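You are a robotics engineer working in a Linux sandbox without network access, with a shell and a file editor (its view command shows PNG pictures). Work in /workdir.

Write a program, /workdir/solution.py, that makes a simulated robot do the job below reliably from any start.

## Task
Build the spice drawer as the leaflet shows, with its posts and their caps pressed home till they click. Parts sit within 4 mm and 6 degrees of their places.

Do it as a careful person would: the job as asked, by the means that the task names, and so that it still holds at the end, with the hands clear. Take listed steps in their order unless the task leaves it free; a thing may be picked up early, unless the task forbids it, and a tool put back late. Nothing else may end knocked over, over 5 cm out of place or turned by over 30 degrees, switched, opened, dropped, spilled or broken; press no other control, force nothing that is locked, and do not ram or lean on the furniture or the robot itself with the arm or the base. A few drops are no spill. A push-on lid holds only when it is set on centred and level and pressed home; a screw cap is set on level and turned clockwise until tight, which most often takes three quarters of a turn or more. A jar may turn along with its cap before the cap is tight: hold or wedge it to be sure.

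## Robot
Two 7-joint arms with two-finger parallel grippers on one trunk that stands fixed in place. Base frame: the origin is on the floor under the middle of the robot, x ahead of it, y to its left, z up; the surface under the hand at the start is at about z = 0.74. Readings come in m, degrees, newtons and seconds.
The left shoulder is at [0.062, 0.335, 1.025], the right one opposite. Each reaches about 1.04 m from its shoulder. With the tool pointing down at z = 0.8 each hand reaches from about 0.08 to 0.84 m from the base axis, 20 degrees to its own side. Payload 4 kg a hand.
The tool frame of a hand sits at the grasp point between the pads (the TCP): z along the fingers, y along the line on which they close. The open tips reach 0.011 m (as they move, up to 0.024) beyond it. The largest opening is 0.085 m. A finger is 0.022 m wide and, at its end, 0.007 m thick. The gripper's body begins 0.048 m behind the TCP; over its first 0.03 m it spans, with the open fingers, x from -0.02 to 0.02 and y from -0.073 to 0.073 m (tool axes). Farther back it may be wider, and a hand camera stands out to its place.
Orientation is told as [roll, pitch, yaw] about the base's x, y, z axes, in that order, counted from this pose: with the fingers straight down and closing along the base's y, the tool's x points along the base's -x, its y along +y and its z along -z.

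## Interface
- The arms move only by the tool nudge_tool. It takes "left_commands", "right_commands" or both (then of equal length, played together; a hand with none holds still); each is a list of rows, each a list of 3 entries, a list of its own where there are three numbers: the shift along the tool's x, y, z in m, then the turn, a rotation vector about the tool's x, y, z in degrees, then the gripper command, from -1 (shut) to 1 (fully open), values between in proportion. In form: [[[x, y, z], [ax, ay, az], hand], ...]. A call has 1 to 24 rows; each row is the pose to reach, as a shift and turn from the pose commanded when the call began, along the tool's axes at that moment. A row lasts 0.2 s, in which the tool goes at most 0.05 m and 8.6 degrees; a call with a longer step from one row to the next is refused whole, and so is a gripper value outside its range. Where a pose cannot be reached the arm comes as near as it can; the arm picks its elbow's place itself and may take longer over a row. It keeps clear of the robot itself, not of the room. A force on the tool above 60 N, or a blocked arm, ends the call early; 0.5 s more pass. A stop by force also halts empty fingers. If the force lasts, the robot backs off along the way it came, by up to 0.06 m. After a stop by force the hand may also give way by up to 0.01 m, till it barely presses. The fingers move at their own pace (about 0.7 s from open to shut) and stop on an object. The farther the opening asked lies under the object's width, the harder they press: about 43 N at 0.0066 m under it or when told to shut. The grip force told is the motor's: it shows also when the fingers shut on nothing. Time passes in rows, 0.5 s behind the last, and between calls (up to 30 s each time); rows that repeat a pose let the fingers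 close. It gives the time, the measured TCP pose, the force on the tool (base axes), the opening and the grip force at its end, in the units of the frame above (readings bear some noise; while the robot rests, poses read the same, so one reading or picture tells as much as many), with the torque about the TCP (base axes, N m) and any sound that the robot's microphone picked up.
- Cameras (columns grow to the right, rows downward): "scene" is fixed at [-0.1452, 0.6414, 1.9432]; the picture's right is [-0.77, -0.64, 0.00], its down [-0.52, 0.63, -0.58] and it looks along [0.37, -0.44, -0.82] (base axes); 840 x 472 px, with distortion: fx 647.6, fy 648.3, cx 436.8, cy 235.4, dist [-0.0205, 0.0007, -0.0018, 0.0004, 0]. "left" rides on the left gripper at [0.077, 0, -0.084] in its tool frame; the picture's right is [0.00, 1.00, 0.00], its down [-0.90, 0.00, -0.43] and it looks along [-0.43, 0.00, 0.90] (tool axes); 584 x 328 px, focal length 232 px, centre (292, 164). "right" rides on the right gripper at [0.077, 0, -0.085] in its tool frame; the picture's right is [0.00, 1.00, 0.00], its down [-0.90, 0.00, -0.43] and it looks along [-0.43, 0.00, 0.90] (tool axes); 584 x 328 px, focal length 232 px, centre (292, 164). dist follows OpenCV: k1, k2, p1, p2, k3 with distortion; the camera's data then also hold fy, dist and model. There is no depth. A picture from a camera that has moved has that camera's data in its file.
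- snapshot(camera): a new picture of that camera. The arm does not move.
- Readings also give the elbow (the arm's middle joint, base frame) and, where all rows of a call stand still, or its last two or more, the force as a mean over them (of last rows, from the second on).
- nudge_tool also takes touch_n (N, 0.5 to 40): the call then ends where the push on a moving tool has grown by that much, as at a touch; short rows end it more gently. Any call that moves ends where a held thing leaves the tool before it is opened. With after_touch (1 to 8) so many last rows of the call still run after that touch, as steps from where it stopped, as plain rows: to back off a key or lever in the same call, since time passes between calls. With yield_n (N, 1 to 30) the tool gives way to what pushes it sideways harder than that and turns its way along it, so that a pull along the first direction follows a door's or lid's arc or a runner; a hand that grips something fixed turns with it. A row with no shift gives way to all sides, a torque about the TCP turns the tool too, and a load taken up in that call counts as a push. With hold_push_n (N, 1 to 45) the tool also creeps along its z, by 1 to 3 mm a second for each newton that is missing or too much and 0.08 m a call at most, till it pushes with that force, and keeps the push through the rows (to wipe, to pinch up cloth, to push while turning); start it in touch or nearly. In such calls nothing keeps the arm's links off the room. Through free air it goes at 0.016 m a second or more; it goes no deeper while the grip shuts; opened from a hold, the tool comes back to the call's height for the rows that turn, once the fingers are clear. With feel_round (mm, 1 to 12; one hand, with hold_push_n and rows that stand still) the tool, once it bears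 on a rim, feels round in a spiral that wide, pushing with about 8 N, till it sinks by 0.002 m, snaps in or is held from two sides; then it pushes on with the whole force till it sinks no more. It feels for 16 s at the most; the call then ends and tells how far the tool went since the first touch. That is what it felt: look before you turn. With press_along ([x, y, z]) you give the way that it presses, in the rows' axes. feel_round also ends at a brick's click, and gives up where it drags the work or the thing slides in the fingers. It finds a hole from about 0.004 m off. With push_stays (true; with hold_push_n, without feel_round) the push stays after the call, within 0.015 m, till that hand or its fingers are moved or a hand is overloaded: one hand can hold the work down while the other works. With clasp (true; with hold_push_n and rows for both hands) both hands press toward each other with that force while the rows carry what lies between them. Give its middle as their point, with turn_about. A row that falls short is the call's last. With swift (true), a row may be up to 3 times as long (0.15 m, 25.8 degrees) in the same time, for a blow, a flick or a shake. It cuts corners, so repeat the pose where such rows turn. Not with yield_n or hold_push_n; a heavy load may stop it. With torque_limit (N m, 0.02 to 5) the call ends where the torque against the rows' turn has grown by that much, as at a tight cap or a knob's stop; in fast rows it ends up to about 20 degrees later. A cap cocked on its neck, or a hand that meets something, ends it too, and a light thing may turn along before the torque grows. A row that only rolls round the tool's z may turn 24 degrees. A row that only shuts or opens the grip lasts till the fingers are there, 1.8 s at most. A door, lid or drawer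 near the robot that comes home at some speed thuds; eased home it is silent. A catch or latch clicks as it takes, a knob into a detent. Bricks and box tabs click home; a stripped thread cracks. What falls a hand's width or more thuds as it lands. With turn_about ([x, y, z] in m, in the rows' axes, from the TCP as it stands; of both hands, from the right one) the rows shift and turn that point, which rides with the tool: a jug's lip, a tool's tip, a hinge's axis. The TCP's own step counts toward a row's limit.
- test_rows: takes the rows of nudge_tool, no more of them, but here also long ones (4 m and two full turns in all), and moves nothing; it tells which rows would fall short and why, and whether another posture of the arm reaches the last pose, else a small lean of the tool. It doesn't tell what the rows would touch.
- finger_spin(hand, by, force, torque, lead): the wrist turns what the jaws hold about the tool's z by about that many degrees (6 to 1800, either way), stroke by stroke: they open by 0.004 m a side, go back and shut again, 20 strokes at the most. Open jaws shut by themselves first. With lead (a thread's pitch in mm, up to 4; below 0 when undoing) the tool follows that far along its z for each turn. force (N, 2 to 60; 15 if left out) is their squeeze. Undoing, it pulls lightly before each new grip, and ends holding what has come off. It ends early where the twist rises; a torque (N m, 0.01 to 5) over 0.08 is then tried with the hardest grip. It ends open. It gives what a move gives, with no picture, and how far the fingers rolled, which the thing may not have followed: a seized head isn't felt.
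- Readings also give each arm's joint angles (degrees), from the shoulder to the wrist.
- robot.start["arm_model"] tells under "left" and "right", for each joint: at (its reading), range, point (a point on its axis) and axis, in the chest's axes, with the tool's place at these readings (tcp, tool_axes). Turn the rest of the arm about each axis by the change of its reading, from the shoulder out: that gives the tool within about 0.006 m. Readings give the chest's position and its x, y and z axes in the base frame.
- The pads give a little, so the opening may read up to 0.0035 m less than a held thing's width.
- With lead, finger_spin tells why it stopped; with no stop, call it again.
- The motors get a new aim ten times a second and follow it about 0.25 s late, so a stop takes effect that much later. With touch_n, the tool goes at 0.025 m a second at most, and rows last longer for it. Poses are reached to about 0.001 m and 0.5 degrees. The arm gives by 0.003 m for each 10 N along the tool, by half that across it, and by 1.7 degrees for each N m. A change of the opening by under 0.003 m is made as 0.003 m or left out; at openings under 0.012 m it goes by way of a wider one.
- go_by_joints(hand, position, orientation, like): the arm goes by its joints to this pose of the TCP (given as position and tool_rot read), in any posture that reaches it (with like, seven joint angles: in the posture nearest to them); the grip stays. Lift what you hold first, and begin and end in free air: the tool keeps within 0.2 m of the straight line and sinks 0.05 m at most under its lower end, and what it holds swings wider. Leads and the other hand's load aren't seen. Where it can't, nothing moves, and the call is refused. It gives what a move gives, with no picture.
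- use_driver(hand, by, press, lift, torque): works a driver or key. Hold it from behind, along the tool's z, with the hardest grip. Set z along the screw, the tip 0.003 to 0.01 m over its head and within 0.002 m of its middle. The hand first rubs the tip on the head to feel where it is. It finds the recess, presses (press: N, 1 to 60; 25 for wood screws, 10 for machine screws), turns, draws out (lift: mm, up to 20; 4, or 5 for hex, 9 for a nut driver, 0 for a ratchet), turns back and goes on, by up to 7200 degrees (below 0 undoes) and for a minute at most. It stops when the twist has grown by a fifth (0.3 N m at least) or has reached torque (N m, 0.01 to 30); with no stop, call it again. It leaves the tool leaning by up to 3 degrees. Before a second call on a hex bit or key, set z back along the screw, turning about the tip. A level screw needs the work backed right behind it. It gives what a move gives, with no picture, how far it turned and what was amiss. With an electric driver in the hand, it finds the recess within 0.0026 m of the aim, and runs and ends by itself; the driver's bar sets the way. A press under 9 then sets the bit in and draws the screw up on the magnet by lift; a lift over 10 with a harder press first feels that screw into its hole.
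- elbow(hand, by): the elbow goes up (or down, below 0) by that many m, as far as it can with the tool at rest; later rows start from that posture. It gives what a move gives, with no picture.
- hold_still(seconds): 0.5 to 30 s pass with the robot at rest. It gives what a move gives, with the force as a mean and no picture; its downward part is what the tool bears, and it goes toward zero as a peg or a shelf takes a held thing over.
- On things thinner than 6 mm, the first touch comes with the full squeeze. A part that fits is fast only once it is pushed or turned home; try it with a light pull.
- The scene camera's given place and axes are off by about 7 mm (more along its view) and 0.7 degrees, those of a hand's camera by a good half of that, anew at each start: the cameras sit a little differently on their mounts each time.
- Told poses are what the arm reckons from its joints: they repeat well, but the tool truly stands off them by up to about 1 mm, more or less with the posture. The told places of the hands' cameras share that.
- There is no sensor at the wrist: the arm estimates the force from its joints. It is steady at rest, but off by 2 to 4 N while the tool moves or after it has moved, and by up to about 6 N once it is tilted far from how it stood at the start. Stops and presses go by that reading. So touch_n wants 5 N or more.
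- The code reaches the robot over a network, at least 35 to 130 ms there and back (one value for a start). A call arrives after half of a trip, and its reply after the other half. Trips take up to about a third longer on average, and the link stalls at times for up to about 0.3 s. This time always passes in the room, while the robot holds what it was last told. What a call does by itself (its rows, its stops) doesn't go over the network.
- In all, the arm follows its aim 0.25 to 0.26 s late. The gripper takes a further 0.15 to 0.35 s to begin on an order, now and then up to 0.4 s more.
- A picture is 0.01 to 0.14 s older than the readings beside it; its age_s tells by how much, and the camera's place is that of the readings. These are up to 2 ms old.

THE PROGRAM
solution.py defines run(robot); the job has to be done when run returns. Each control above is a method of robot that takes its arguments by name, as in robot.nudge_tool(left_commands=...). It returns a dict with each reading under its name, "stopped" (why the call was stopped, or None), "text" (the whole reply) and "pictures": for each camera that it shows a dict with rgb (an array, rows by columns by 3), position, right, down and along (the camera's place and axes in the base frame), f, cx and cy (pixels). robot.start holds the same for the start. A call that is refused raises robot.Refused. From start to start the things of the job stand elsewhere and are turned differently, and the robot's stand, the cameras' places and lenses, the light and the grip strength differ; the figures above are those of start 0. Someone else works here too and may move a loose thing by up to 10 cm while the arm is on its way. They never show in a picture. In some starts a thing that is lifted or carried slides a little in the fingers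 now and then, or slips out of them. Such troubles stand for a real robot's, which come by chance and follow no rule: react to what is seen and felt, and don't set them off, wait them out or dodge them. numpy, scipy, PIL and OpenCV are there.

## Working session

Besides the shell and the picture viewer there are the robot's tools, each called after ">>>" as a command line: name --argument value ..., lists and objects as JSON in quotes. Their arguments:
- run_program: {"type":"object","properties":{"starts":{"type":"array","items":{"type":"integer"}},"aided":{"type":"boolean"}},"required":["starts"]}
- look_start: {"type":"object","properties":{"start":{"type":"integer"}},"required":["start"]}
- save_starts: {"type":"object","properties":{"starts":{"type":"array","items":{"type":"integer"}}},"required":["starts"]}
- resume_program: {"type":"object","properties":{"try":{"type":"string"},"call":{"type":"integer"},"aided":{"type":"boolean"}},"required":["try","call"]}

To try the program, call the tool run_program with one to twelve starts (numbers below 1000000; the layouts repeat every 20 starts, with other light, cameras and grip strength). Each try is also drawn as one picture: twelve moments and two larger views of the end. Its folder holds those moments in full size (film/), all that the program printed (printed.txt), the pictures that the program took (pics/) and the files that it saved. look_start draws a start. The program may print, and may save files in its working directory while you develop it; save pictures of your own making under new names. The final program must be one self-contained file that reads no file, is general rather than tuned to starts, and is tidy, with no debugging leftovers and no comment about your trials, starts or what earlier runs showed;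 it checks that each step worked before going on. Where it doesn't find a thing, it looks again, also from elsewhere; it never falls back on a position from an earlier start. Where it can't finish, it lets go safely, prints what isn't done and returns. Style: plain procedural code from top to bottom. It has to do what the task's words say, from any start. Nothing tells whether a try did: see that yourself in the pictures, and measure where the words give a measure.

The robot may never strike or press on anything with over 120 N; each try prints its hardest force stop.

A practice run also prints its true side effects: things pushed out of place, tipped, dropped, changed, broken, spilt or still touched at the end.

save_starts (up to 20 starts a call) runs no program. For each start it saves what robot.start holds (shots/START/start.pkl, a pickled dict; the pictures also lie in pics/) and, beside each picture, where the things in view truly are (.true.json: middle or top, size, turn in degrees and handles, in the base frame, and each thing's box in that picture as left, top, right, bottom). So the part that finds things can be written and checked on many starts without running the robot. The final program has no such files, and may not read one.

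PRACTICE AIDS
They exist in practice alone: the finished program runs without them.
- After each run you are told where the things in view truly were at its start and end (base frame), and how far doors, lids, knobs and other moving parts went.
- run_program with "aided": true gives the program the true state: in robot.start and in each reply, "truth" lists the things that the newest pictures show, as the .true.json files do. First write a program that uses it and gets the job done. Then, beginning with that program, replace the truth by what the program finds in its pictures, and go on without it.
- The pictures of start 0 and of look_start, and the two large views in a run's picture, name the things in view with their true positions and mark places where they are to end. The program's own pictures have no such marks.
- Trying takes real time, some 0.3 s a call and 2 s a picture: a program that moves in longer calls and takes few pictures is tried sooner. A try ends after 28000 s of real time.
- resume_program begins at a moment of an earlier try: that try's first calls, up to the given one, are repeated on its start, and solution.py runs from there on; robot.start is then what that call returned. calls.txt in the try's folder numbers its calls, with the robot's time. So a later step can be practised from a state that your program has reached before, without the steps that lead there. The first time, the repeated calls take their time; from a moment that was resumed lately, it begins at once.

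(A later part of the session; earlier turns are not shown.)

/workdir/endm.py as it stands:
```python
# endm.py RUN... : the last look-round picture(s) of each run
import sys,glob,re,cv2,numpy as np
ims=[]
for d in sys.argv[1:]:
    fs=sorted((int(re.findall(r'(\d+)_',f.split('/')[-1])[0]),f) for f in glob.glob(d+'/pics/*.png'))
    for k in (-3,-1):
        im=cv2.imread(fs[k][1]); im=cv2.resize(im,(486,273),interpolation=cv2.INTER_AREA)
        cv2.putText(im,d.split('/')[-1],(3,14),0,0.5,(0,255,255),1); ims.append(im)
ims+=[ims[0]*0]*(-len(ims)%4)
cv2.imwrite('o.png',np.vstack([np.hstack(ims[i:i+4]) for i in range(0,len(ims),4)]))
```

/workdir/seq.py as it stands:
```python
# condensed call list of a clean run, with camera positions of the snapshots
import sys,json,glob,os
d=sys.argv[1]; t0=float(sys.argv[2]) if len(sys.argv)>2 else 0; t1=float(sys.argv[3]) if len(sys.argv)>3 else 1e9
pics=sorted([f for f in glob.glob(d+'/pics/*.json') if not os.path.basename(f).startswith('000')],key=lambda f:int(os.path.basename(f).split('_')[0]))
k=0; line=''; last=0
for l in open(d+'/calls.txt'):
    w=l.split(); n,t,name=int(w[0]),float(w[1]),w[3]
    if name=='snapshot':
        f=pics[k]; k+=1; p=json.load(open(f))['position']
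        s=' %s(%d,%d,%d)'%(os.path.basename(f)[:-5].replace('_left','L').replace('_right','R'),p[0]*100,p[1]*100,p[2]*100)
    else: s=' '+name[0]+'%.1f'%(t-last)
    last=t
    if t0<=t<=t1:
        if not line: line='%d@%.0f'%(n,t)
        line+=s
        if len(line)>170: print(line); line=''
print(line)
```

>>> run_program --starts '[426,427,428,429,430,431,432,433,434,435,436,437]'

```text
start 426: the program ran to its end; ended at 1878 s after 1175 calls; force stops 0; side effects: none; picture: runs/062_start426/film.png
truly, at the start (base frame, m): drawer bottom middle [0.679, 0.062, 0.751], turned 77.0 degrees; drawer front middle [0.615, 0.268, 0.777], turned 0.0 degrees; drawer back middle [0.615, 0.328, 0.777], turned -180.0 degrees; drawer side middle [0.69, -0.14, 0.773], turned 3.0 degrees; long rail middle [0.631, 0.435, 0.747], turned 1.0 degrees; short rail middle [0.449, 0.14, 0.747], turned 83.0 degrees; drawer side middle [0.695, -0.21, 0.777], turned 0.0 degrees; long rail middle [0.537, 0.594, 0.747], turned -54.0 degrees; short rail middle [0.474, -0.053, 0.747], turned -89.0 degrees; short divider middle [0.695, -0.255, 0.773], turned 0.0 degrees; short divider middle [0.695, -0.3, 0.773], turned 0.0 degrees; short divider middle [0.787, -0.368, 0.769], turned 21.0 degrees; long divider middle [0.615, 0.38, 0.773], turned 0.0 degrees; corner post middle [0.555, -0.17, 0.796], turned -90.0 degrees; corner post middle [0.555, -0.23, 0.796], turned -90.0 degrees; corner post middle [0.555, -0.29, 0.796], turned -90.0 degrees
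truly, at the end (base frame, m): drawer bottom middle [0.641, 0.071, 0.751], turned 77.0 degrees; drawer front middle [0.55, 0.091, 0.792], turned -103.0 degrees; drawer back middle [0.723, 0.052, 0.792], turned 77.0 degrees; drawer side middle [0.609, -0.061, 0.792], turned -13.0 degrees; long rail middle [0.557, 0.09, 0.832], turned 77.0 degrees; short rail middle [0.671, 0.204, 0.832], turned 167.0 degrees; drawer side middle [0.671, 0.203, 0.792], turned -13.0 degrees; long rail middle [0.725, 0.051, 0.832], turned -103.0 degrees; short rail middle [0.61, -0.062, 0.832], turned -13.0 degrees; short divider middle [0.626, 0.007, 0.788], turned -13.0 degrees; short divider middle [0.641, 0.07, 0.788], turned -13.0 degrees; short divider middle [0.656, 0.134, 0.788], turned -13.0 degrees; long divider middle [0.641, 0.07, 0.788], turned 77.0 degrees; corner post middle [0.755, 0.184, 0.799], turned -13.0 degrees; corner post middle [0.694, -0.081, 0.799], turned -103.0 degrees; corner post middle [0.588, 0.223, 0.799], turned -103.0 degrees
The spice drawer is built.

start 427: the program ran to its end; ended at 1634 s after 1036 calls; force stops 0; side effects: none; picture: runs/062_start427/film.png
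truly, at the start (base frame, m): drawer bottom middle [0.535, -0.1, 0.751], turned -90.0 degrees; drawer front middle [0.515, 0.118, 0.777], turned 0.0 degrees; drawer back middle [0.515, 0.178, 0.777], turned -180.0 degrees; drawer side middle [0.595, -0.315, 0.777], turned 0.0 degrees; long rail middle [0.594, 0.273, 0.747], turned -6.0 degrees; short rail middle [0.342, -0.119, 0.747], turned -99.0 degrees; drawer side middle [0.595, -0.36, 0.777], turned 0.0 degrees; long rail middle [0.58, 0.373, 0.747], turned 10.0 degrees; short rail middle [0.396, -0.169, 0.747], turned -85.0 degrees; short divider middle [0.595, -0.405, 0.773], turned 0.0 degrees; short divider middle [0.595, -0.45, 0.773], turned 0.0 degrees; short divider middle [0.555, -0.541, 0.769], turned 3.0 degrees; long divider middle [0.515, 0.23, 0.773], turned 0.0 degrees; corner post middle [0.455, -0.32, 0.796], turned -90.0 degrees; corner post middle [0.455, -0.38, 0.796], turned -90.0 degrees; corner post middle [0.455, -0.44, 0.796], turned -90.0 degrees
truly, at the end (base frame, m): drawer bottom middle [0.535, -0.1, 0.751], turned -90.0 degrees; drawer front middle [0.442, -0.099, 0.792], turned -90.0 degrees; drawer side middle [0.536, 0.037, 0.792], turned 0.0 degrees; long rail middle [0.449, -0.099, 0.832], turned -90.0 degrees; short rail middle [0.535, 0.036, 0.832], turned -180.0 degrees; drawer side middle [0.535, -0.235, 0.792], turned 0.0 degrees; short rail middle [0.535, -0.235, 0.832], turned -180.0 degrees; short divider middle [0.535, -0.099, 0.788], turned 0.0 degrees; short divider middle [0.535, -0.035, 0.788], turned 0.0 degrees; short divider middle [0.535, -0.165, 0.788], turned 0.0 degrees; long divider middle [0.535, -0.1, 0.788], turned 90.0 degrees; corner post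 middle [0.621, 0.036, 0.799], turned -90.0 degrees; corner post middle [0.449, 0.036, 0.799], turned -90.0 degrees; corner post middle [0.621, -0.236, 0.799], turned -90.0 degrees; corner post middle [0.449, -0.236, 0.799], turned -90.0 degrees; post cap middle [0.621, 0.036, 0.848], turned -180.0 degrees
The spice drawer is built.

start 428: the program ran to its end; ended at 1831 s after 1135 calls; force stops 0; side effects: none; picture: runs/062_start428/film.png
truly, at the start (base frame, m): drawer bottom middle [0.537, -0.002, 0.751], turned -90.0 degrees; drawer front middle [0.628, 0.502, 0.773], turned 167.0 degrees; drawer back middle [0.515, 0.278, 0.777], turned -180.0 degrees; drawer side middle [0.595, -0.215, 0.777], turned 0.0 degrees; long rail middle [0.53, 0.38, 0.747], turned -3.0 degrees; short rail middle [0.355, 0.222, 0.747], turned -87.0 degrees; drawer side middle [0.595, -0.26, 0.777], turned 0.0 degrees; long rail middle [0.56, 0.426, 0.747], turned 1.0 degrees; short rail middle [0.349, 0.035, 0.747], turned -114.0 degrees; short divider middle [0.595, -0.305, 0.773], turned 0.0 degrees; short divider middle [0.595, -0.35, 0.773], turned 0.0 degrees; short divider middle [0.595, -0.395, 0.773], turned 0.0 degrees; long divider middle [0.515, 0.33, 0.773], turned 0.0 degrees; corner post middle [0.455, -0.22, 0.796], turned -90.0 degrees; corner post middle [0.455, -0.28, 0.796], turned -90.0 degrees; corner post middle [0.455, -0.34, 0.796], turned -90.0 degrees
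truly, at the end (base frame, m): drawer bottom middle [0.537, -0.002, 0.751], turned -90.0 degrees; drawer front middle [0.443, -0.002, 0.792], turned -90.0 degrees; drawer back middle [0.621, -0.002, 0.792], turned 90.0 degrees; drawer side middle [0.537, 0.135, 0.792], turned 0.0 degrees; long rail middle [0.451, -0.002, 0.832], turned -90.0 degrees; short rail middle [0.537, -0.137, 0.832], turned 0.0 degrees; drawer side middle [0.538, -0.138, 0.792], turned 0.0 degrees; long rail middle [0.622, -0.002, 0.832], turned 90.0 degrees; short rail middle [0.537, 0.134, 0.832], turned -180.0 degrees; short divider middle [0.537, -0.067, 0.788], turned 0.0 degrees; short divider middle [0.536, 0.063, 0.788], turned 0.0 degrees; short divider middle [0.537, -0.002, 0.788], turned 0.0 degrees; long divider middle [0.536, -0.002, 0.788], turned -90.0 degrees; corner post middle [0.623, -0.138, 0.799], turned -90.0 degrees; corner post middle [0.623, 0.134, 0.799], turned -90.0 degrees; corner post middle [0.451, -0.138, 0.799], turned -90.0 degrees
The spice drawer is built.

start 429: the program ran to its end; ended at 1597 s after 1043 calls; force stops 0; side effects: none; picture: runs/062_start429/film.png
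truly, at the start (base frame, m): drawer bottom middle [0.635, 0.0, 0.751], turned -90.0 degrees; drawer front middle [0.615, 0.218, 0.777], turned 0.0 degrees; drawer back middle [0.615, 0.278, 0.777], turned -180.0 degrees; drawer side middle [0.699, -0.186, 0.773], turned -2.0 degrees; long rail middle [0.628, 0.426, 0.747], turned -8.0 degrees; short rail middle [0.502, 0.091, 0.747], turned -90.0 degrees; drawer side middle [0.695, -0.26, 0.777], turned 0.0 degrees; long rail middle [0.575, 0.553, 0.747], turned -13.0 degrees; short rail middle [0.475, -0.118, 0.747], turned -65.0 degrees; short divider middle [0.695, -0.305, 0.773], turned 0.0 degrees; short divider middle [0.695, -0.35, 0.773], turned 0.0 degrees; short divider middle [0.695, -0.395, 0.773], turned 0.0 degrees; long divider middle [0.615, 0.33, 0.773], turned 0.0 degrees; corner post middle [0.555, -0.22, 0.796], turned -90.0 degrees; corner post middle [0.555, -0.28, 0.796], turned -90.0 degrees; corner post middle [0.555, -0.34, 0.796], turned -90.0 degrees
truly, at the end (base frame, m): drawer bottom middle [0.635, 0.0, 0.751], turned -90.0 degrees; drawer front middle [0.542, 0.001, 0.792], turned -90.0 degrees; drawer back middle [0.719, 0.001, 0.792], turned 90.0 degrees; drawer side middle [0.635, -0.135, 0.792], turned 0.0 degrees; long rail middle [0.549, 0.001, 0.832], turned -90.0 degrees; short rail middle [0.635, -0.135, 0.832], turned 180.0 degrees; drawer side middle [0.635, 0.137, 0.792], turned 0.0 degrees; long rail middle [0.721, 0.0, 0.832], turned -90.0 degrees; short rail middle [0.635, 0.137, 0.832], turned 0.0 degrees; short divider middle [0.636, -0.064, 0.788], turned 0.0 degrees; short divider middle [0.635, 0.001, 0.788], turned 0.0 degrees; short divider middle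 [0.635, 0.066, 0.788], turned 0.0 degrees; long divider middle [0.636, 0.0, 0.788], turned 90.0 degrees; corner post middle [0.721, 0.136, 0.799], turned -90.0 degrees; corner post middle [0.549, 0.136, 0.799], turned -90.0 degrees; corner post middle [0.721, -0.136, 0.799], turned -90.0 degrees
The spice drawer is built.

start 430: the program ran to its end; ended at 1561 s after 1028 calls; force stops 0; side effects: none; picture: runs/062_start430/film.png
truly, at the start (base frame, m): drawer bottom middle [0.535, 0.0, 0.751], turned -90.0 degrees; drawer front middle [0.515, 0.218, 0.777], turned 0.0 degrees; drawer back middle [0.515, 0.278, 0.777], turned -180.0 degrees; drawer side middle [0.595, -0.215, 0.777], turned 0.0 degrees; long rail middle [0.5, 0.375, 0.747], turned -2.0 degrees; short rail middle [0.335, 0.134, 0.747], turned 87.0 degrees; drawer side middle [0.595, -0.26, 0.777], turned 0.0 degrees; long rail middle [0.509, 0.529, 0.747], turned -136.0 degrees; short rail middle [0.352, -0.107, 0.747], turned 92.0 degrees; short divider middle [0.6, -0.305, 0.773], turned -1.0 degrees; short divider middle [0.595, -0.35, 0.773], turned 0.0 degrees; short divider middle [0.595, -0.395, 0.773], turned 0.0 degrees; long divider middle [0.515, 0.33, 0.773], turned 0.0 degrees; corner post middle [0.455, -0.22, 0.796], turned -90.0 degrees; corner post middle [0.455, -0.28, 0.796], turned -90.0 degrees; corner post middle [0.455, -0.34, 0.796], turned -90.0 degrees
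truly, at the end (base frame, m): drawer bottom middle [0.535, 0.0, 0.751], turned -90.0 degrees; drawer front middle [0.442, 0.0, 0.792], turned -90.0 degrees; drawer back middle [0.619, 0.0, 0.792], turned 90.0 degrees; drawer side middle [0.535, -0.135, 0.792], turned 0.0 degrees; long rail middle [0.449, 0.0, 0.832], turned -90.0 degrees; short rail middle [0.535, -0.135, 0.832], turned 0.0 degrees; drawer side middle [0.535, 0.137, 0.792], turned 0.0 degrees; long rail middle [0.622, 0.0, 0.832], turned -90.0 degrees; short rail middle [0.535, 0.136, 0.832], turned -180.0 degrees; short divider middle [0.535, -0.065, 0.788], turned 0.0 degrees; short divider middle [0.535, 0.065, 0.788], turned 0.0 degrees; short divider middle [0.535, 0.0, 0.788], turned 0.0 degrees; long divider middle [0.536, 0.0, 0.788], turned -90.0 degrees; corner post middle [0.621, -0.136, 0.799], turned -90.0 degrees; corner post middle [0.621, 0.136, 0.799], turned -90.0 degrees; corner post middle [0.449, -0.136, 0.799], turned -90.0 degrees
The spice drawer is built.

start 431: the program ran to its end; ended at 1641 s after 1049 calls; force stops 0; side effects: none; picture: runs/062_start431/film.png
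truly, at the start (base frame, m): drawer bottom middle [0.688, -0.031, 0.751], turned -82.0 degrees; drawer front middle [0.615, 0.168, 0.777], turned 0.0 degrees; drawer back middle [0.615, 0.228, 0.777], turned -180.0 degrees; drawer side middle [0.695, -0.265, 0.777], turned 0.0 degrees; long rail middle [0.654, 0.362, 0.747], turned -4.0 degrees; short rail middle [0.473, 0.043, 0.747], turned -122.0 degrees; drawer side middle [0.695, -0.235, 0.773], turned 0.0 degrees; long rail middle [0.656, 0.461, 0.747], turned 167.0 degrees; short rail middle [0.481, -0.159, 0.747], turned -82.0 degrees; short divider middle [0.695, -0.355, 0.773], turned 0.0 degrees; short divider middle [0.695, -0.4, 0.773], turned 0.0 degrees; short divider middle [0.695, -0.445, 0.773], turned 0.0 degrees; long divider middle [0.615, 0.28, 0.773], turned 0.0 degrees; corner post middle [0.555, -0.27, 0.796], turned -90.0 degrees; corner post middle [0.555, -0.33, 0.796], turned -90.0 degrees; corner post middle [0.555, -0.39, 0.796], turned -90.0 degrees
truly, at the end (base frame, m): drawer bottom middle [0.688, -0.031, 0.751], turned -82.0 degrees; drawer front middle [0.595, -0.044, 0.792], turned -82.0 degrees; drawer back middle [0.772, -0.019, 0.792], turned 98.0 degrees; drawer side middle [0.709, -0.165, 0.792], turned 8.0 degrees; long rail middle [0.774, -0.019, 0.832], turned -82.0 degrees; short rail middle [0.708, -0.166, 0.832], turned -172.0 degrees; drawer side middle [0.669, 0.104, 0.792], turned 8.0 degrees; long rail middle [0.604, -0.044, 0.832], turned 98.0 degrees; short rail middle [0.669, 0.103, 0.832], turned -172.0 degrees; short divider middle [0.68, 0.034, 0.788], turned 8.0 degrees; short divider middle [0.698, -0.095, 0.788], turned 8.0 degrees; short divider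 middle [0.689, -0.03, 0.788], turned 8.0 degrees; long divider middle [0.689, -0.03, 0.788], turned -82.0 degrees; corner post middle [0.754, 0.116, 0.799], turned -82.0 degrees; corner post middle [0.793, -0.153, 0.799], turned -172.0 degrees; corner post middle [0.623, -0.178, 0.799], turned -82.0 degrees
The spice drawer is built.

start 432: the program ran to its end; ended at 1544 s after 1000 calls; force stops 0; side effects: none; picture: runs/062_start432/film.png
truly, at the start (base frame, m): drawer bottom middle [0.635, -0.05, 0.751], turned -90.0 degrees; drawer front middle [0.615, 0.168, 0.777], turned 0.0 degrees; drawer back middle [0.615, 0.228, 0.777], turned -180.0 degrees; drawer side middle [0.695, -0.265, 0.777], turned 0.0 degrees; long rail middle [0.622, 0.33, 0.747], turned 2.0 degrees; short rail middle [0.477, -0.021, 0.747], turned -80.0 degrees; drawer side middle [0.702, -0.309, 0.777], turned 0.0 degrees; long rail middle [0.722, 0.427, 0.747], turned 1.0 degrees; short rail middle [0.453, -0.276, 0.747], turned 101.0 degrees; short divider middle [0.695, -0.355, 0.773], turned 0.0 degrees; short divider middle [0.695, -0.4, 0.773], turned 0.0 degrees; short divider middle [0.695, -0.445, 0.773], turned 0.0 degrees; long divider middle [0.615, 0.28, 0.773], turned 0.0 degrees; corner post middle [0.555, -0.27, 0.796], turned -90.0 degrees; corner post middle [0.555, -0.33, 0.796], turned -90.0 degrees; corner post middle [0.555, -0.39, 0.796], turned -90.0 degrees
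truly, at the end (base frame, m): drawer bottom middle [0.635, -0.05, 0.751], turned -90.0 degrees; drawer front middle [0.542, -0.05, 0.792], turned -90.0 degrees; drawer back middle [0.719, -0.049, 0.792], turned 90.0 degrees; drawer side middle [0.635, -0.185, 0.792], turned 0.0 degrees; long rail middle [0.55, -0.05, 0.832], turned 90.0 degrees; short rail middle [0.636, -0.185, 0.832], turned 0.0 degrees; drawer side middle [0.635, 0.087, 0.792], turned 0.0 degrees; long rail middle [0.722, -0.05, 0.832], turned -90.0 degrees; short rail middle [0.636, 0.086, 0.832], turned -180.0 degrees; short divider middle [0.636, 0.015, 0.788], turned 0.0 degrees; short divider middle [0.636, -0.115, 0.788], turned 0.0 degrees; short divider middle [0.636, -0.05, 0.788], turned 0.0 degrees; long divider middle [0.636, -0.05, 0.788], turned 90.0 degrees; corner post middle [0.721, 0.086, 0.799], turned -90.0 degrees; corner post middle [0.549, 0.086, 0.799], turned -90.0 degrees; corner post middle [0.549, -0.186, 0.799], turned -90.0 degrees
The spice drawer is built.

start 433: the program ran to its end; ended at 1437 s after 1007 calls; force stops 0; side effects: none; picture: runs/062_start433/film.png
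truly, at the start (base frame, m): drawer bottom middle [0.581, 0.051, 0.751], turned 87.0 degrees; drawer front middle [0.515, 0.268, 0.777], turned 0.0 degrees; drawer back middle [0.515, 0.328, 0.777], turned -180.0 degrees; drawer side middle [0.601, -0.142, 0.773], turned -2.0 degrees; long rail middle [0.538, 0.443, 0.747], turned -4.0 degrees; short rail middle [0.364, 0.074, 0.747], turned -103.0 degrees; drawer side middle [0.595, -0.21, 0.777], turned 0.0 degrees; long rail middle [0.556, 0.517, 0.747], turned -8.0 degrees; short rail middle [0.346, -0.103, 0.747], turned -81.0 degrees; short divider middle [0.595, -0.255, 0.773], turned 0.0 degrees; short divider middle [0.595, -0.3, 0.773], turned 0.0 degrees; short divider middle [0.595, -0.345, 0.773], turned 0.0 degrees; long divider middle [0.515, 0.38, 0.773], turned 0.0 degrees; corner post middle [0.455, -0.17, 0.796], turned -90.0 degrees; corner post middle [0.455, -0.23, 0.796], turned -90.0 degrees; corner post middle [0.455, -0.29, 0.796], turned -90.0 degrees
truly, at the end (base frame, m): drawer bottom middle [0.581, 0.051, 0.751], turned 87.0 degrees; drawer front middle [0.488, 0.057, 0.792], turned -93.0 degrees; drawer back middle [0.665, 0.046, 0.792], turned 87.0 degrees; drawer side middle [0.589, 0.186, 0.792], turned -3.0 degrees; long rail middle [0.496, 0.056, 0.832], turned -93.0 degrees; short rail middle [0.574, -0.084, 0.832], turned 177.0 degrees; drawer side middle [0.573, -0.084, 0.792], turned -3.0 degrees; long rail middle [0.667, 0.046, 0.832], turned -93.0 degrees; short rail middle [0.59, 0.187, 0.832], turned -3.0 degrees; short divider middle [0.582, 0.051, 0.788], turned -3.0 degrees; short divider middle [0.585, 0.116, 0.788], turned -4.0 degrees; short divider middle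 [0.578, -0.014, 0.788], turned -3.0 degrees; long divider middle [0.581, 0.051, 0.788], turned 87.0 degrees; corner post middle [0.675, 0.182, 0.799], turned -93.0 degrees; corner post middle [0.659, -0.089, 0.799], turned -93.0 degrees; corner post middle [0.503, 0.192, 0.799], turned -93.0 degrees
The spice drawer is built.

start 434: the program ran to its end; ended at 2902 s after 1556 calls; force stops 0; side effects: none; picture: runs/062_start434/film.png
truly, at the start (base frame, m): drawer bottom middle [0.537, -0.003, 0.751], turned 16.0 degrees; drawer front middle [0.515, 0.218, 0.777], turned 0.0 degrees; drawer back middle [0.515, 0.278, 0.777], turned -180.0 degrees; drawer side middle [0.58, -0.188, 0.773], turned -4.0 degrees; long rail middle [0.472, 0.383, 0.747], turned 12.0 degrees; short rail middle [0.335, 0.07, 0.747], turned -91.0 degrees; drawer side middle [0.595, -0.26, 0.777], turned 0.0 degrees; long rail middle [0.618, 0.498, 0.747], turned 176.0 degrees; short rail middle [0.332, -0.185, 0.747], turned 95.0 degrees; short divider middle [0.595, -0.305, 0.773], turned 0.0 degrees; short divider middle [0.595, -0.35, 0.773], turned 0.0 degrees; short divider middle [0.595, -0.395, 0.773], turned 0.0 degrees; long divider middle [0.515, 0.33, 0.773], turned 0.0 degrees; corner post middle [0.455, -0.22, 0.796], turned -90.0 degrees; corner post middle [0.455, -0.28, 0.796], turned -90.0 degrees; corner post middle [0.455, -0.34, 0.796], turned -90.0 degrees
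truly, at the end (base frame, m): drawer bottom middle [0.537, -0.003, 0.751], turned 16.0 degrees; drawer front middle [0.511, 0.087, 0.792], turned -164.0 degrees; drawer back middle [0.56, -0.084, 0.792], turned 16.0 degrees; drawer side middle [0.668, 0.034, 0.792], turned -74.0 degrees; long rail middle [0.513, 0.08, 0.832], turned 16.0 degrees; short rail middle [0.406, -0.04, 0.832], turned -74.0 degrees; drawer side middle [0.407, -0.04, 0.792], turned -74.0 degrees; long rail middle [0.56, -0.085, 0.832], turned -164.0 degrees; short rail middle [0.668, 0.034, 0.832], turned 106.0 degrees; short divider middle [0.598, 0.015, 0.788], turned -74.0 degrees; short divider middle [0.536, -0.003, 0.788], turned -74.0 degrees; short divider middle [0.474, -0.021, 0.788], turned -74.0 degrees; long divider middle [0.536, -0.003, 0.788], turned 16.0 degrees; corner post middle [0.644, 0.117, 0.799], turned -74.0 degrees; corner post middle [0.691, -0.048, 0.799], turned -165.0 degrees; corner post middle [0.43, -0.123, 0.799], turned -74.0 degrees
The spice drawer is built.

start 435: the program ran to its end; ended at 1476 s after 1000 calls; force stops 0; side effects: none; picture: runs/062_start435/film.png
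truly, at the start (base frame, m): drawer bottom middle [0.585, 0.05, 0.751], turned -90.0 degrees; drawer front middle [0.565, 0.268, 0.777], turned 0.0 degrees; drawer back middle [0.565, 0.328, 0.777], turned -180.0 degrees; drawer side middle [0.631, -0.136, 0.773], turned 8.0 degrees; long rail middle [0.498, 0.48, 0.747], turned -23.0 degrees; short rail middle [0.393, 0.268, 0.747], turned 100.0 degrees; drawer side middle [0.645, -0.21, 0.777], turned 0.0 degrees; long rail middle [0.553, 0.611, 0.747], turned 2.0 degrees; short rail middle [0.403, 0.092, 0.747], turned 71.0 degrees; short divider middle [0.645, -0.255, 0.773], turned 0.0 degrees; short divider middle [0.645, -0.3, 0.773], turned 0.0 degrees; short divider middle [0.557, -0.389, 0.769], turned 3.0 degrees; long divider middle [0.565, 0.38, 0.773], turned 0.0 degrees; corner post middle [0.505, -0.17, 0.796], turned -90.0 degrees; corner post middle [0.505, -0.23, 0.796], turned -90.0 degrees; corner post middle [0.505, -0.29, 0.796], turned -90.0 degrees
truly, at the end (base frame, m): drawer bottom middle [0.585, 0.05, 0.751], turned -90.0 degrees; drawer front middle [0.492, 0.05, 0.792], turned -90.0 degrees; drawer back middle [0.669, 0.051, 0.792], turned 90.0 degrees; drawer side middle [0.586, -0.085, 0.792], turned 0.0 degrees; long rail middle [0.671, 0.05, 0.832], turned -90.0 degrees; short rail middle [0.586, -0.085, 0.832], turned 180.0 degrees; drawer side middle [0.585, 0.187, 0.792], turned 0.0 degrees; long rail middle [0.499, 0.05, 0.832], turned -90.0 degrees; short rail middle [0.585, 0.186, 0.832], turned 0.0 degrees; short divider middle [0.585, 0.05, 0.788], turned 0.0 degrees; short divider middle [0.585, 0.115, 0.788], turned 0.0 degrees; short divider middle [0.585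, -0.015, 0.788], turned 0.0 degrees; long divider middle [0.585, 0.05, 0.788], turned -90.0 degrees; corner post middle [0.671, 0.186, 0.799], turned -90.0 degrees; corner post middle [0.671, -0.086, 0.799], turned -90.0 degrees; corner post middle [0.499, 0.186, 0.799], turned -90.0 degrees
The spice drawer is built.

start 436: the program ran to its end; ended at 1437 s after 965 calls; force stops 0; side effects: none; picture: runs/062_start436/film.png
truly, at the start (base frame, m): drawer bottom middle [0.543, -0.095, 0.751], turned -103.0 degrees; drawer front middle [0.515, 0.118, 0.777], turned 0.0 degrees; drawer back middle [0.515, 0.178, 0.777], turned -180.0 degrees; drawer side middle [0.595, -0.315, 0.777], turned 0.0 degrees; long rail middle [0.61, 0.306, 0.747], turned 0.0 degrees; short rail middle [0.357, 0.007, 0.747], turned -78.0 degrees; drawer side middle [0.595, -0.36, 0.777], turned 0.0 degrees; long rail middle [0.603, 0.416, 0.747], turned 35.0 degrees; short rail middle [0.349, -0.203, 0.747], turned 74.0 degrees; short divider middle [0.595, -0.405, 0.773], turned 0.0 degrees; short divider middle [0.595, -0.45, 0.773], turned 0.0 degrees; short divider middle [0.654, -0.517, 0.769], turned 13.0 degrees; long divider middle [0.515, 0.23, 0.773], turned 0.0 degrees; corner post middle [0.455, -0.32, 0.796], turned -90.0 degrees; corner post middle [0.455, -0.38, 0.796], turned -90.0 degrees; corner post middle [0.455, -0.44, 0.796], turned -90.0 degrees
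truly, at the end (base frame, m): drawer bottom middle [0.543, -0.095, 0.751], turned -103.0 degrees; drawer front middle [0.452, -0.074, 0.792], turned -103.0 degrees; drawer back middle [0.625, -0.112, 0.792], turned 78.0 degrees; drawer side middle [0.514, -0.227, 0.792], turned -13.0 degrees; long rail middle [0.46, -0.077, 0.832], turned 77.0 degrees; short rail middle [0.574, 0.038, 0.832], turned -13.0 degrees; drawer side middle [0.574, 0.038, 0.792], turned -13.0 degrees; long rail middle [0.626, -0.114, 0.832], turned 77.0 degrees; short rail middle [0.514, -0.228, 0.832], turned -13.0 degrees; short divider middle [0.544, -0.094, 0.788], turned -12.0 degrees; short divider middle [0.53, -0.158, 0.788], turned -12.0 degrees; short divider middle [0.557, -0.031, 0.788], turned -12.0 degrees; long divider middle [0.544, -0.095, 0.788], turned 78.0 degrees; corner post middle [0.429, -0.209, 0.799], turned -102.0 degrees; corner post middle [0.597, -0.247, 0.799], turned -103.0 degrees; corner post middle [0.657, 0.019, 0.799], turned -103.0 degrees
The spice drawer is built.

start 437: the program ran to its end; ended at 1535 s after 1018 calls; force stops 0; side effects: none; picture: runs/062_start437/film.png
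truly, at the start (base frame, m): drawer bottom middle [0.652, 0.036, 0.751], turned 102.0 degrees; drawer front middle [0.615, 0.267, 0.777], turned 0.0 degrees; drawer back middle [0.615, 0.328, 0.777], turned -180.0 degrees; drawer side middle [0.695, -0.165, 0.777], turned 0.0 degrees; long rail middle [0.606, 0.448, 0.747], turned 3.0 degrees; short rail middle [0.49, 0.151, 0.747], turned -84.0 degrees; drawer side middle [0.695, -0.21, 0.777], turned 0.0 degrees; long rail middle [0.739, 0.527, 0.747], turned -6.0 degrees; short rail middle [0.431, -0.282, 0.747], turned 83.0 degrees; short divider middle [0.695, -0.255, 0.773], turned 0.0 degrees; short divider middle [0.695, -0.3, 0.773], turned 0.0 degrees; short divider middle [0.696, -0.391, 0.769], turned -22.0 degrees; long divider middle [0.615, 0.38, 0.773], turned 0.0 degrees; corner post middle [0.555, -0.17, 0.796], turned -90.0 degrees; corner post middle [0.555, -0.23, 0.796], turned -90.0 degrees; corner post middle [0.555, -0.29, 0.796], turned -90.0 degrees
truly, at the end (base frame, m): drawer bottom middle [0.652, 0.036, 0.751], turned 103.0 degrees; drawer front middle [0.56, 0.016, 0.792], turned -77.0 degrees; drawer back middle [0.734, 0.054, 0.792], turned 103.0 degrees; drawer side middle [0.682, -0.097, 0.792], turned 13.0 degrees; long rail middle [0.569, 0.017, 0.832], turned -77.0 degrees; short rail middle [0.623, 0.169, 0.832], turned -167.0 degrees; drawer side middle [0.623, 0.169, 0.792], turned 13.0 degrees; long rail middle [0.737, 0.055, 0.832], turned -77.0 degrees; short rail middle [0.682, -0.097, 0.832], turned 13.0 degrees; short divider middle [0.652, 0.035, 0.788], turned 13.0 degrees; short divider middle [0.638, 0.099, 0.788], turned 13.0 degrees; short divider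 middle [0.666, -0.028, 0.788], turned 12.0 degrees; long divider middle [0.653, 0.035, 0.788], turned -77.0 degrees; corner post middle [0.707, 0.187, 0.799], turned -78.0 degrees; corner post middle [0.766, -0.078, 0.799], turned -168.0 degrees; corner post middle [0.539, 0.15, 0.799], turned -77.0 degrees
The spice drawer is built.
```

```bash
cd /workdir; python3 endm.py runs/062_*; python3 -c "
from PIL import Image
im=Image.open('o.png'); print(im.size)"; python3 seq.py runs/062_start434 | cut -c1-175 | head -70
```

```text
(1944, 1638)
1@3 g2.8 g2.6 g2.9 g2.2 g2.2 008R(58,0,114) g3.8 g1.4 012R(45,9,103) g2.1 g2.0 016R(40,0,103) g1.6 g1.6 g1.8 021R(53,-12,109) g4.0 g3.2 025R(59,4,104) g3.6 g4.0 029R(42,0,106)
23@45 g2.6 031R(55,0,100) g2.6 g3.2 035R(65,-5,111) g1.9 038R(65,-20,110) g2.0 040R(65,-35,110) g1.8 042R(65,-50,111) g2.2 g2.4 046R(38,-50,111) g2.3 048R(38,-34,110) g3.7
40@67 051R(38,-19,111) g3.5 053R(38,-5,111) g4.7 g3.0 g3.0 g2.7 g2.3 g2.1 063L(57,0,113) g4.0 g1.4 067L(45,-10,102) g2.0 g2.0 071L(40,0,102) g1.7 g1.6 g1.8 076L(53,11,109)
60@108 g4.0 g3.1 080L(59,-6,104) g3.7 g4.0 084L(43,0,106) g2.7 086L(56,0,100) g2.4 g3.2 090L(66,4,110) g1.9 092L(66,19,110) g2.0 094L(66,34,110) g1.8 096L(66,49,110) g2.2 g2.4
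79@138 100L(39,49,110) g2.3 102L(39,34,110) g3.7 105L(39,19,110) g3.4 107L(39,4,110) g4.9 g2.8 g3.3 n31.5 g2.8 g2.9 g3.0 g2.2 119L(37,-33,108) g1.5 121L(45,-33,106) n4.1 123L(
99@208 n1.0 n2.6 n1.1 n1.2 n1.7 n1.1 g2.2 g1.8 g2.7 g2.5 g2.4 n0.8 g2.3 g2.2 140R(45,-27,106) g1.6 142R(45,-38,104) g1.9 144R(54,-33,104) g1.6 147R(54,-22,104) g2.1 149R(45,-1
122@242 g2.7 151R(35,-22,104) g3.2 153R(35,-33,104) n30.8 g2.7 157R(45,-21,106) g1.8 159R(45,-32,104) g2.1 161R(54,-27,104) g1.7 163R(54,-16,104) g2.1 165R(45,-10,104) g2.6
138@290 167R(35,-16,104) g3.3 170R(36,-27,104) n19.6 g2.8 174R(51,-17,106) g2.0 176R(51,-28,104) g3.1 178R(61,-23,104) g1.7 180R(61,-12,104) g2.1 182R(51,-6,104) g2.4 184R(42,
154@330 g2.6 g3.4 188R(42,-23,104) n19.2 g3.6 192R(35,-17,106) g3.6 194R(36,-28,104) g2.5 196R(45,-23,104) g2.2 198R(45,-12,104) g2.6 200R(36,-6,104) g2.4 202R(26,-12,104)
170@374 g4.5 205R(26,-23,104) n16.9 g2.0 g2.4 210R(51,-35,106) g1.7 212R(51,-46,104) g2.9 214R(61,-41,104) g1.5 216R(61,-30,104) g2.4 218R(52,-24,104) g2.7 220R(42,-30,104)
186@410 g2.9 222R(42,-41,104) n21.3 g2.1 226R(36,-35,106) g2.5 228R(36,-46,104) g2.1 230R(45,-41,104) g2.0 232R(45,-30,104) g2.8 234R(36,-24,104) g3.4 236R(26,-30,104) g2.3
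202@449 238R(26,-41,104) n18.5 g2.5 g2.1 g2.2 244R(68,-17,106) g1.8 246R(67,-28,104) g3.3 248R(77,-23,104) g3.2 250R(77,-12,104) g2.5 252R(68,-6,104) g2.2 g1.9 255R(58,-12,104
219@492 g2.4 257R(58,-23,104) n17.5 g2.0 g2.8 262R(52,0,106) g3.7 264R(52,-10,104) g2.3 g2.3 267R(61,-5,104) g2.2 269R(61,5,104) g1.9 271R(52,10,104) g2.8 273R(42,5,104) g2.2
237@533 275R(42,-5,104) n18.8 g2.6 279R(36,0,106) g2.1 281R(36,-11,104) g3.0 283R(45,-5,104) g2.2 285R(45,5,104) g1.8 287R(36,10,104) g2.4 289R(26,5,104) g2.5 291R(26,-5,104)
253@586 n17.1 g5.1 g2.4 g3.0 297R(68,-36,106) g2.7 299R(68,-47,104) g2.7 301R(77,-41,104) g1.9 303R(77,-30,104) g2.6 305R(68,-25,104) g2.7 307R(58,-30,104) g2.8 309R(58,-41,10
270@630 n18.3 g2.6 g1.9 g2.5 315R(68,0,106) g2.3 317R(68,-11,104) g3.4 319R(77,-5,104) g2.2 321R(75,2,104) g1.9 323R(68,11,104) g3.1 325R(58,5,104) g2.7 327R(58,-5,104) n17.9
288@674 g2.7 g4.3 g3.4 333R(52,-53,106) g2.0 335R(52,-64,104) g2.1 337R(61,-59,104) g1.8 339R(61,-48,104) g2.4 341R(52,-42,104) g6.4 343R(42,-48,104) g2.3 345R(42,-59,104)
304@714 n14.7 g1.8 349R(36,-53,106) g1.9 351R(36,-64,104) g1.9 353R(45,-59,104) g1.7 355R(45,-48,104) g2.8 357R(36,-42,104) g3.8 359R(26,-48,104) g2.0 361R(26,-59,104) n14.2
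320@747 g2.5 g2.7 365R(68,-53,106) g1.8 368R(68,-64,104) g3.3 370R(77,-59,104) g1.9 372R(77,-48,104) g2.8 374R(68,-43,104) g3.3 376R(58,-48,104) g2.5 g2.0 g3.3 g2.8 g2.0 g1.7
339@778 383R(58,-59,104) g15.4 g2.2 g1.9 g2.6 n1.6 g2.7 g2.5 392L(51,17,105) g2.1 394L(51,6,103) g1.6 396L(61,12,103) g1.9 398L(61,23,104) g2.2 400L(51,28,104) g2.3 402L(42,23
358@821 g3.4 g2.6 405L(42,12,104) n23.1 g2.4 409L(36,17,105) g3.0 411L(35,6,103) g2.6 413L(45,12,103) g2.3 415L(45,23,104) g2.5 417L(35,28,104) g2.7 419L(26,23,104) g4.1 421L(
376@889 n22.8 g3.1 g2.7 426L(67,17,105) g2.0 428L(68,6,103) g2.2 g2.2 431L(77,12,103) g1.8 433L(77,23,104) g2.5 435L(68,28,104) g3.0 g2.8 g3.2 g2.7 440L(58,23,104) g2.6 442L(5
396@941 n20.2 g2.4 g2.9 447L(52,36,106) g2.5 449L(52,25,104) g3.2 451L(61,30,103) g2.4 453L(61,41,103) g2.6 455L(52,46,104) g2.9 g3.4 458L(42,41,104) g3.5 460L(42,30,104) n16.
414@985 g2.0 463L(35,35,105) g2.9 465L(35,24,103) g2.8 468L(45,30,104) g1.8 470L(45,41,104) g2.2 472L(36,46,104) g2.3 474L(26,41,104) g2.3 476L(26,30,103) n19.8 g3.3 g3.0 480L
432@1028 g1.8 482L(67,24,103) g2.2 g2.3 485L(77,30,103) g1.8 487L(77,41,103) g2.5 489L(68,46,104) g3.5 491L(58,41,104) g3.0 g2.4 g3.1 g1.8 g2.5 498L(58,30,104) n19.3 g3.9 g3.5
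452@1080 502L(52,53,106) g3.8 504L(52,42,103) g2.4 506L(61,48,103) g1.8 508L(61,59,103) g2.1 510L(52,64,104) g2.5 512L(42,59,104) g1.8 514L(42,48,104) n17.8 g2.3 518L(36,53,10
468@1118 g2.9 520L(36,42,103) g2.9 522L(45,48,103) g1.7 524L(45,59,104) g1.9 526L(36,64,104) g2.0 528L(26,59,104) g2.0 530L(26,48,104) n18.6 g3.4 g3.1 534L(68,53,106) g1.9
485@1156 536L(68,42,103) g2.3 538L(77,48,103) g1.9 540L(77,59,103) g2.7 542L(68,65,104) g2.2 g2.4 545L(58,59,104) g3.0 g2.8 g3.2 g1.9 g2.6 552L(58,48,104) g18.7 g2.3 g4.1 g2.3
505@1211 g2.3 n1.5 g2.3 g2.5 561R(37,-15,106) g1.6 563R(45,-15,104) n3.7 565R(45,-15,96) n1.0 n2.8 n1.2 n1.1 n1.5 n1.2 g2.6 g2.3 n1.8 g2.3 g2.3 578R(45,-25,106) g1.6 580R(45,-
528@1247 g2.0 582R(54,-30,104) g1.6 584R(54,-19,104) g2.1 586R(45,-14,104) g2.6 588R(35,-19,104) g3.2 590R(35,-30,104) n31.4 g5.4 593R(37,-17,108) g1.8 595R(46,-17,106) n3.8
544@1299 597R(46,-17,98) n1.0 n2.6 n1.2 n1.3 n2.0 g2.3 g2.8 g2.7 g2.4 g2.4 609R(75,-2,106) 610L(55,19,99) n5.1 612R(75,-2,95) 613L(55,19,99) n1.4 615R(75,-2,96) 616L(55,19,99)
563@1328 n1.0 n1.2 n0.7 n0.8 n1.0 n0.9 n0.7 n0.8 n0.8 n0.7 n0.8 n0.8 n0.7 n0.8 n0.8 n0.7 n0.9 n1.8 n2.0 636R(75,-2,107) 637L(55,19,99) g2.5 g2.4 g2.0 g2.9 g2.8 g3.3 n1.5 g2.6
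592@1367 g2.4 g2.7 g2.3 650L(37,-24,108) g2.4 g2.7 g2.5 g2.5 n1.4 g2.6 g2.4 658R(45,-20,106) g2.2 660R(45,-31,104) g2.2 662R(54,-26,104) g1.8 664R(54,-15,104) g2.0 666R(45,-9,
612@1400 g2.6 668R(35,-15,104) g3.3 670R(35,-26,104) n21.7 g2.5 673R(45,-20,106) g1.7 675R(45,-31,104) g2.1 677R(54,-26,104) g1.7 679R(54,-15,104) g2.0 681R(45,-9,104) g2.5
628@1438 683R(35,-15,104) g3.3 685R(35,-26,104) g24.2 g1.8 n0.8 g3.6 g3.0 g2.9 g2.4 694L(52,-14,107) g2.0 696L(52,-22,105) n3.9 698L(52,-22,97) n1.0 n2.6 n1.2 n1.3 n2.2 g1.8
649@1498 g1.5 g4.0 g2.3 g2.3 709L(70,13,105) 710R(78,-12,99) n5.0 712L(70,13,95) 713R(78,-12,99) n1.1 n1.3 n0.8 n0.8 n0.7 n0.8 n0.8 n0.7 n0.8 n1.2 n2.1 725L(70,13,105) 726R(78
671@1526 g2.3 g2.1 g3.3 g3.2 g2.4 g3.1 g2.9 n1.4 g2.8 737R(37,-27,107) g1.9 739R(45,-27,105) n4.0 741R(45,-27,97) n1.1 n2.7 n1.2 n1.4 n2.0 g1.4 g1.8 g3.9 g2.5 g1.9 752R(41,-5,
696@1573 753L(67,1,98) n5.1 755R(41,-5,95) 756L(67,1,98) n1.1 n1.4 n0.8 n0.8 n0.8 n0.7 n0.8 n0.7 n0.8 n0.8 n1.4 n1.9 769R(41,-5,105) 770L(67,1,98) g2.2 g2.5 g3.0 n1.0 g2.3
719@1604 g2.1 777R(37,-33,107) g1.8 779R(45,-33,105) n4.0 781R(45,-33,97) n1.0 n2.6 n1.1 n1.4 n2.0 g1.7 g2.0 g2.5 g3.4 g2.2 g1.7 794R(36,10,105) 795L(62,18,98) n5.0 797R(36,10
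740@1637 798L(62,18,99) n1.0 n1.4 n0.8 n0.7 n0.8 n0.8 n0.7 n0.8 n0.8 n0.9 n1.3 n2.0 811R(36,10,105) 812L(62,18,99) g1.9 g2.2 g2.6 g3.1 g2.8 g2.7 n1.3 g2.7 g3.2 g3.7 823L(59,30
766@1677 g1.9 825L(59,22,104) n4.7 827L(59,22,94) n1.0 n1.8 n1.2 n1.4 n2.0 g2.8 g2.8 g2.5 g2.3 g2.1 g2.4 g2.7 840L(43,5,104) 841R(37,-15,106) n1.5 843L(43,5,103) 844R(37,-15,1
787@1710 n1.1 n1.4 847L(43,5,101) 848R(37,-15,106) n5.7 n1.5 852L(43,5,93) 853R(37,-15,106) n1.9 n1.8 856L(43,5,104) 857R(37,-15,106) g2.8 g1.9 g2.4 g2.6 g2.2 n1.5 g2.5 g2.7
807@1744 g2.0 867R(53,0,106) g2.2 869R(53,-10,104) g3.2 871R(63,-5,104) g2.0 873R(63,5,104) g2.1 875R(53,11,104) g2.7 877R(44,5,104) g5.3 879R(44,-5,104) g3.6 g2.2 g1.6 n0.8
825@1773 g2.7 g3.0 g2.7 887L(61,36,103) g1.5 889L(61,28,101) n4.1 891L(61,28,93) n1.0 n2.4 n1.2 n1.3 n2.4 n1.1 g2.8 g3.2 g3.1 n1.7 g2.6 g2.2 905L(51,27,106) g2.0 907L(51,16,10
848@1813 g1.6 909L(60,22,104) g1.6 911L(60,32,104) g2.3 913L(51,38,104) g2.2 915L(41,32,104) g4.3 917L(41,22,103) n17.7 g2.8 g1.9 g1.9 922L(63,36,104) g1.4 924L(63,28,101)
865@1854 n4.1 926L(63,28,93) n1.1 n2.3 n1.2 n1.1 n2.0 g2.1 g2.2 g2.2 g2.2 g2.2 g2.8 g2.2 939L(46,-11,101) 940R(42,-32,106) n1.3 942L(45,-11,100) 943R(42,-32,106) n1.1 n1.3
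886@1882 946L(45,-11,99) 947R(42,-32,106) n5.7 n1.7 950L(45,-11,90) 951R(41,-32,106) n1.4 n1.9 954L(45,-11,101) 955R(42,-32,106) g2.4 g2.3 g2.2 g2.5 g2.6 g2.1 n0.8 g2.4 g2.9
905@1916 g1.9 967R(53,0,106) g2.3 969R(53,-10,104) g3.3 971R(63,-5,104) g2.0 973R(63,5,104) g2.1 975R(53,11,104) g2.7 977R(44,5,104) g5.2 979R(44,-5,104) g4.5 g2.2 g1.6 n0.7
923@1946 g3.0 g3.2 g2.6 g2.5 988L(63,-11,105) g1.7 990L(63,-19,103) n4.2 992L(63,-18,94) n0.9 n2.5 n1.2 n1.2 n1.9 g3.1 g3.5 g2.8 g2.4 g3.2 1003L(68,-1,103) 1004R(38,3,106)
944@1985 n1.4 1006L(68,-1,102) 1007R(38,3,106) n1.1 n1.3 1010L(68,-1,100) 1011R(38,3,106) n5.7 n1.5 1014L(68,-1,92) 1015R(38,3,106) n1.4 n1.8 1018L(68,-1,103) 1019R(38,3,106)
959@2002 g3.3 g2.5 g2.4 g2.5 g2.6 g2.8 n1.6 g2.6 g3.1 g3.0 1031R(64,-34,105) g1.5 1033R(64,-25,103) n4.2 1035R(64,-26,94) n0.9 n2.3 n1.2 n1.4 n1.9 n1.2 g3.3 g3.2 g2.9 n1.8
984@2054 g3.3 g2.3 1048R(59,-25,106) g1.5 1050R(59,-36,104) g2.3 g2.5 1053R(69,-31,104) g1.7 1055R(69,-20,104) g2.3 1057R(59,-14,104) g3.0 1059R(50,-20,104) g2.8 g2.7 g2.2
1001@2081 g2.7 1064R(50,-31,104) n15.5 g3.1 g2.5 g2.9 g3.0 g2.4 1071R(65,-17,105) g1.3 1073R(65,-26,103) n4.0 1076R(65,-25,94) n0.9 n2.3 n1.2 n1.4 n1.9 g2.3 g2.6 g3.1 g3.2
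1023@2137 g2.3 g1.8 1088R(41,-8,103) 1089L(64,10,106) n1.1 1091R(41,-8,102) 1092L(64,10,106) n0.9 n1.2 1095R(41,-8,100) 1096L(64,10,106) n5.6 n1.7 1099R(41,-8,92) 1100L(64,10,
1038@2152 n1.4 n1.8 1103R(41,-8,103) 1104L(64,10,106) g2.0 g2.3 g2.9 n2.3 g3.9 g4.5 1111R(66,-38,103) g1.4 1113R(66,-30,101) n4.1 1115R(66,-30,92) n0.9 n2.4 n1.2 n1.3 n2.0
1058@2189 g3.5 g2.9 g2.4 g3.3 g3.8 1126R(61,-4,101) 1127L(31,1,103) n2.4 1129R(61,-4,97) 1130L(31,1,103) n1.0 n1.2 1133R(61,-4,96) 1134L(31,1,103) n1.4 1136R(61,-4,95) 1137L(3
1075@2213 n4.6 1139R(61,-5,90) 1140L(31,1,103) n1.4 n1.8 1143R(61,-4,101) 1144L(31,1,103) g4.0 g3.3 g1.8 n1.7 g2.9 g3.4 1152R(66,-26,103) g1.3 1154R(66,-35,101) n4.0 1156R(66,
1093@2241 n0.9 n2.3 n1.2 n1.2 n2.0 g3.8 g3.2 g2.3 g3.5 g4.1 1167R(55,-6,101) 1168L(25,0,103) n2.5 1170R(55,-6,97) 1171L(25,0,103) n1.0 n1.4 1174R(55,-6,96) 1175L(25,0,103)
1112@2271 n1.4 1177R(55,-6,95) 1178L(25,0,103) n4.5 1180R(55,-6,90) 1181L(25,0,103) n1.4 n1.7 1184R(55,-6,101) 1185L(25,0,103) g4.3 g3.7 g1.8 n1.0 g3.0 g3.6 1192R(64,-31,104)
1129@2299 g1.4 1194R(64,-39,102) n4.3 1196R(64,-39,94) n0.9 n2.4 n1.2 n1.3 n2.0 g2.5 g2.8 g3.1 g2.9 g4.0 g4.2 1208R(48,-6,102) 1209L(19,-2,103) n2.5 1211R(48,-6,98) 1212L(19,-
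1149@2335 n1.1 n1.4 1215R(48,-6,97) 1216L(19,-2,103) n1.4 1218R(48,-6,96) 1219L(19,-2,103) n4.7 1221R(48,-6,91) 1222L(19,-2,103) n1.5 n1.8 1226R(48,-6,102) 1227L(19,-2,103)
1163@2352 g4.4 g3.9 g2.3 g3.5 g3.1 g3.8 g3.1 g3.4 n0.8 g2.6 g2.9 g2.7 1240L(61,41,103) g1.4 1242L(61,33,101) n4.1 1244L(61,33,92) n1.0 n2.4 n1.1 n1.4 n2.0 g2.1 g1.7 g3.2 g2.0
1189@2408 g2.1 1255L(63,2,101) 1256R(53,-21,101) n2.5 1258L(63,2,97) 1259R(53,-21,101) n1.1 n1.4 1262L(63,2,95) 1263R(53,-21,101) n1.5 1265L(63,2,94) 1266R(53,-21,101) n3.1
1203@2419 1268L(63,2,92) 1269R(53,-21,101) n2.7 1271L(63,2,89) 1272R(53,-21,101) n1.4 n1.8 1275L(63,2,100) 1276R(53,-21,101) g2.4 g2.1 g2.2 n2.5 g1.6 g1.8 g1.9 1284L(68,41,100
1220@2442 g1.3 1286L(68,49,98) n5.0 1288L(68,49,88) n0.9 n1.4 n1.1 n1.4 n2.0 g2.3 g2.1 g1.9 g4.0 g2.2 1299L(62,-6,98) 1300R(56,-36,103) n1.5 1302L(62,-6,97) 1303R(56,-36,103)
1239@2469 n1.1 n1.4 1307L(62,-6,96) 1308R(56,-36,103) n2.3 1310L(62,-6,94) 1311R(56,-36,103) n1.4 n1.3 1314L(62,-6,98) 1315R(56,-36,103) g2.3 g3.4 n1.6 g2.7 g3.2 g3.3 g3.4
1257@2499 g2.3 1324L(38,44,100) g1.8 1326L(40,36,98) n5.1 1328L(40,36,87) n0.8 n1.4 n1.2 n1.4 n1.9 g2.2 g1.7 g2.6 g2.1 g2.0 1339L(44,6,98) 1340R(51,-19,103) n1.5 1342L(44,6,97
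1277@2525 1343R(51,-19,103) n1.1 n1.3 1346L(44,6,96) 1347R(51,-19,103) n2.2 1349L(44,6,94) 1350R(51,-19,103) n1.5 n1.1 1353L(44,6,98) 1354R(51,-19,103) g2.3 g2.1 g2.2 n2.5
1293@2546 g3.8 g3.8 1361L(25,-26,100) g1.3 1363L(33,-25,98) n5.0 1365L(33,-25,87) n0.9 n1.3 n1.2 n1.4 n1.9 g1.4 g1.3 g1.7 g2.3 g2.9 g3.2 1377L(68,-3,98) 1378R(38,3,103) n1.3
1314@2578 1380L(68,-3,97) 1381R(38,3,103) n1.0 n1.4 1384L(68,-3,96) 1385R(38,3,103) n2.3 1387L(68,-3,94) 1388R(38,3,103) n1.8 n1.4 1391L(68,-3,98) 1392R(38,3,103) g3.4 g3.0
```

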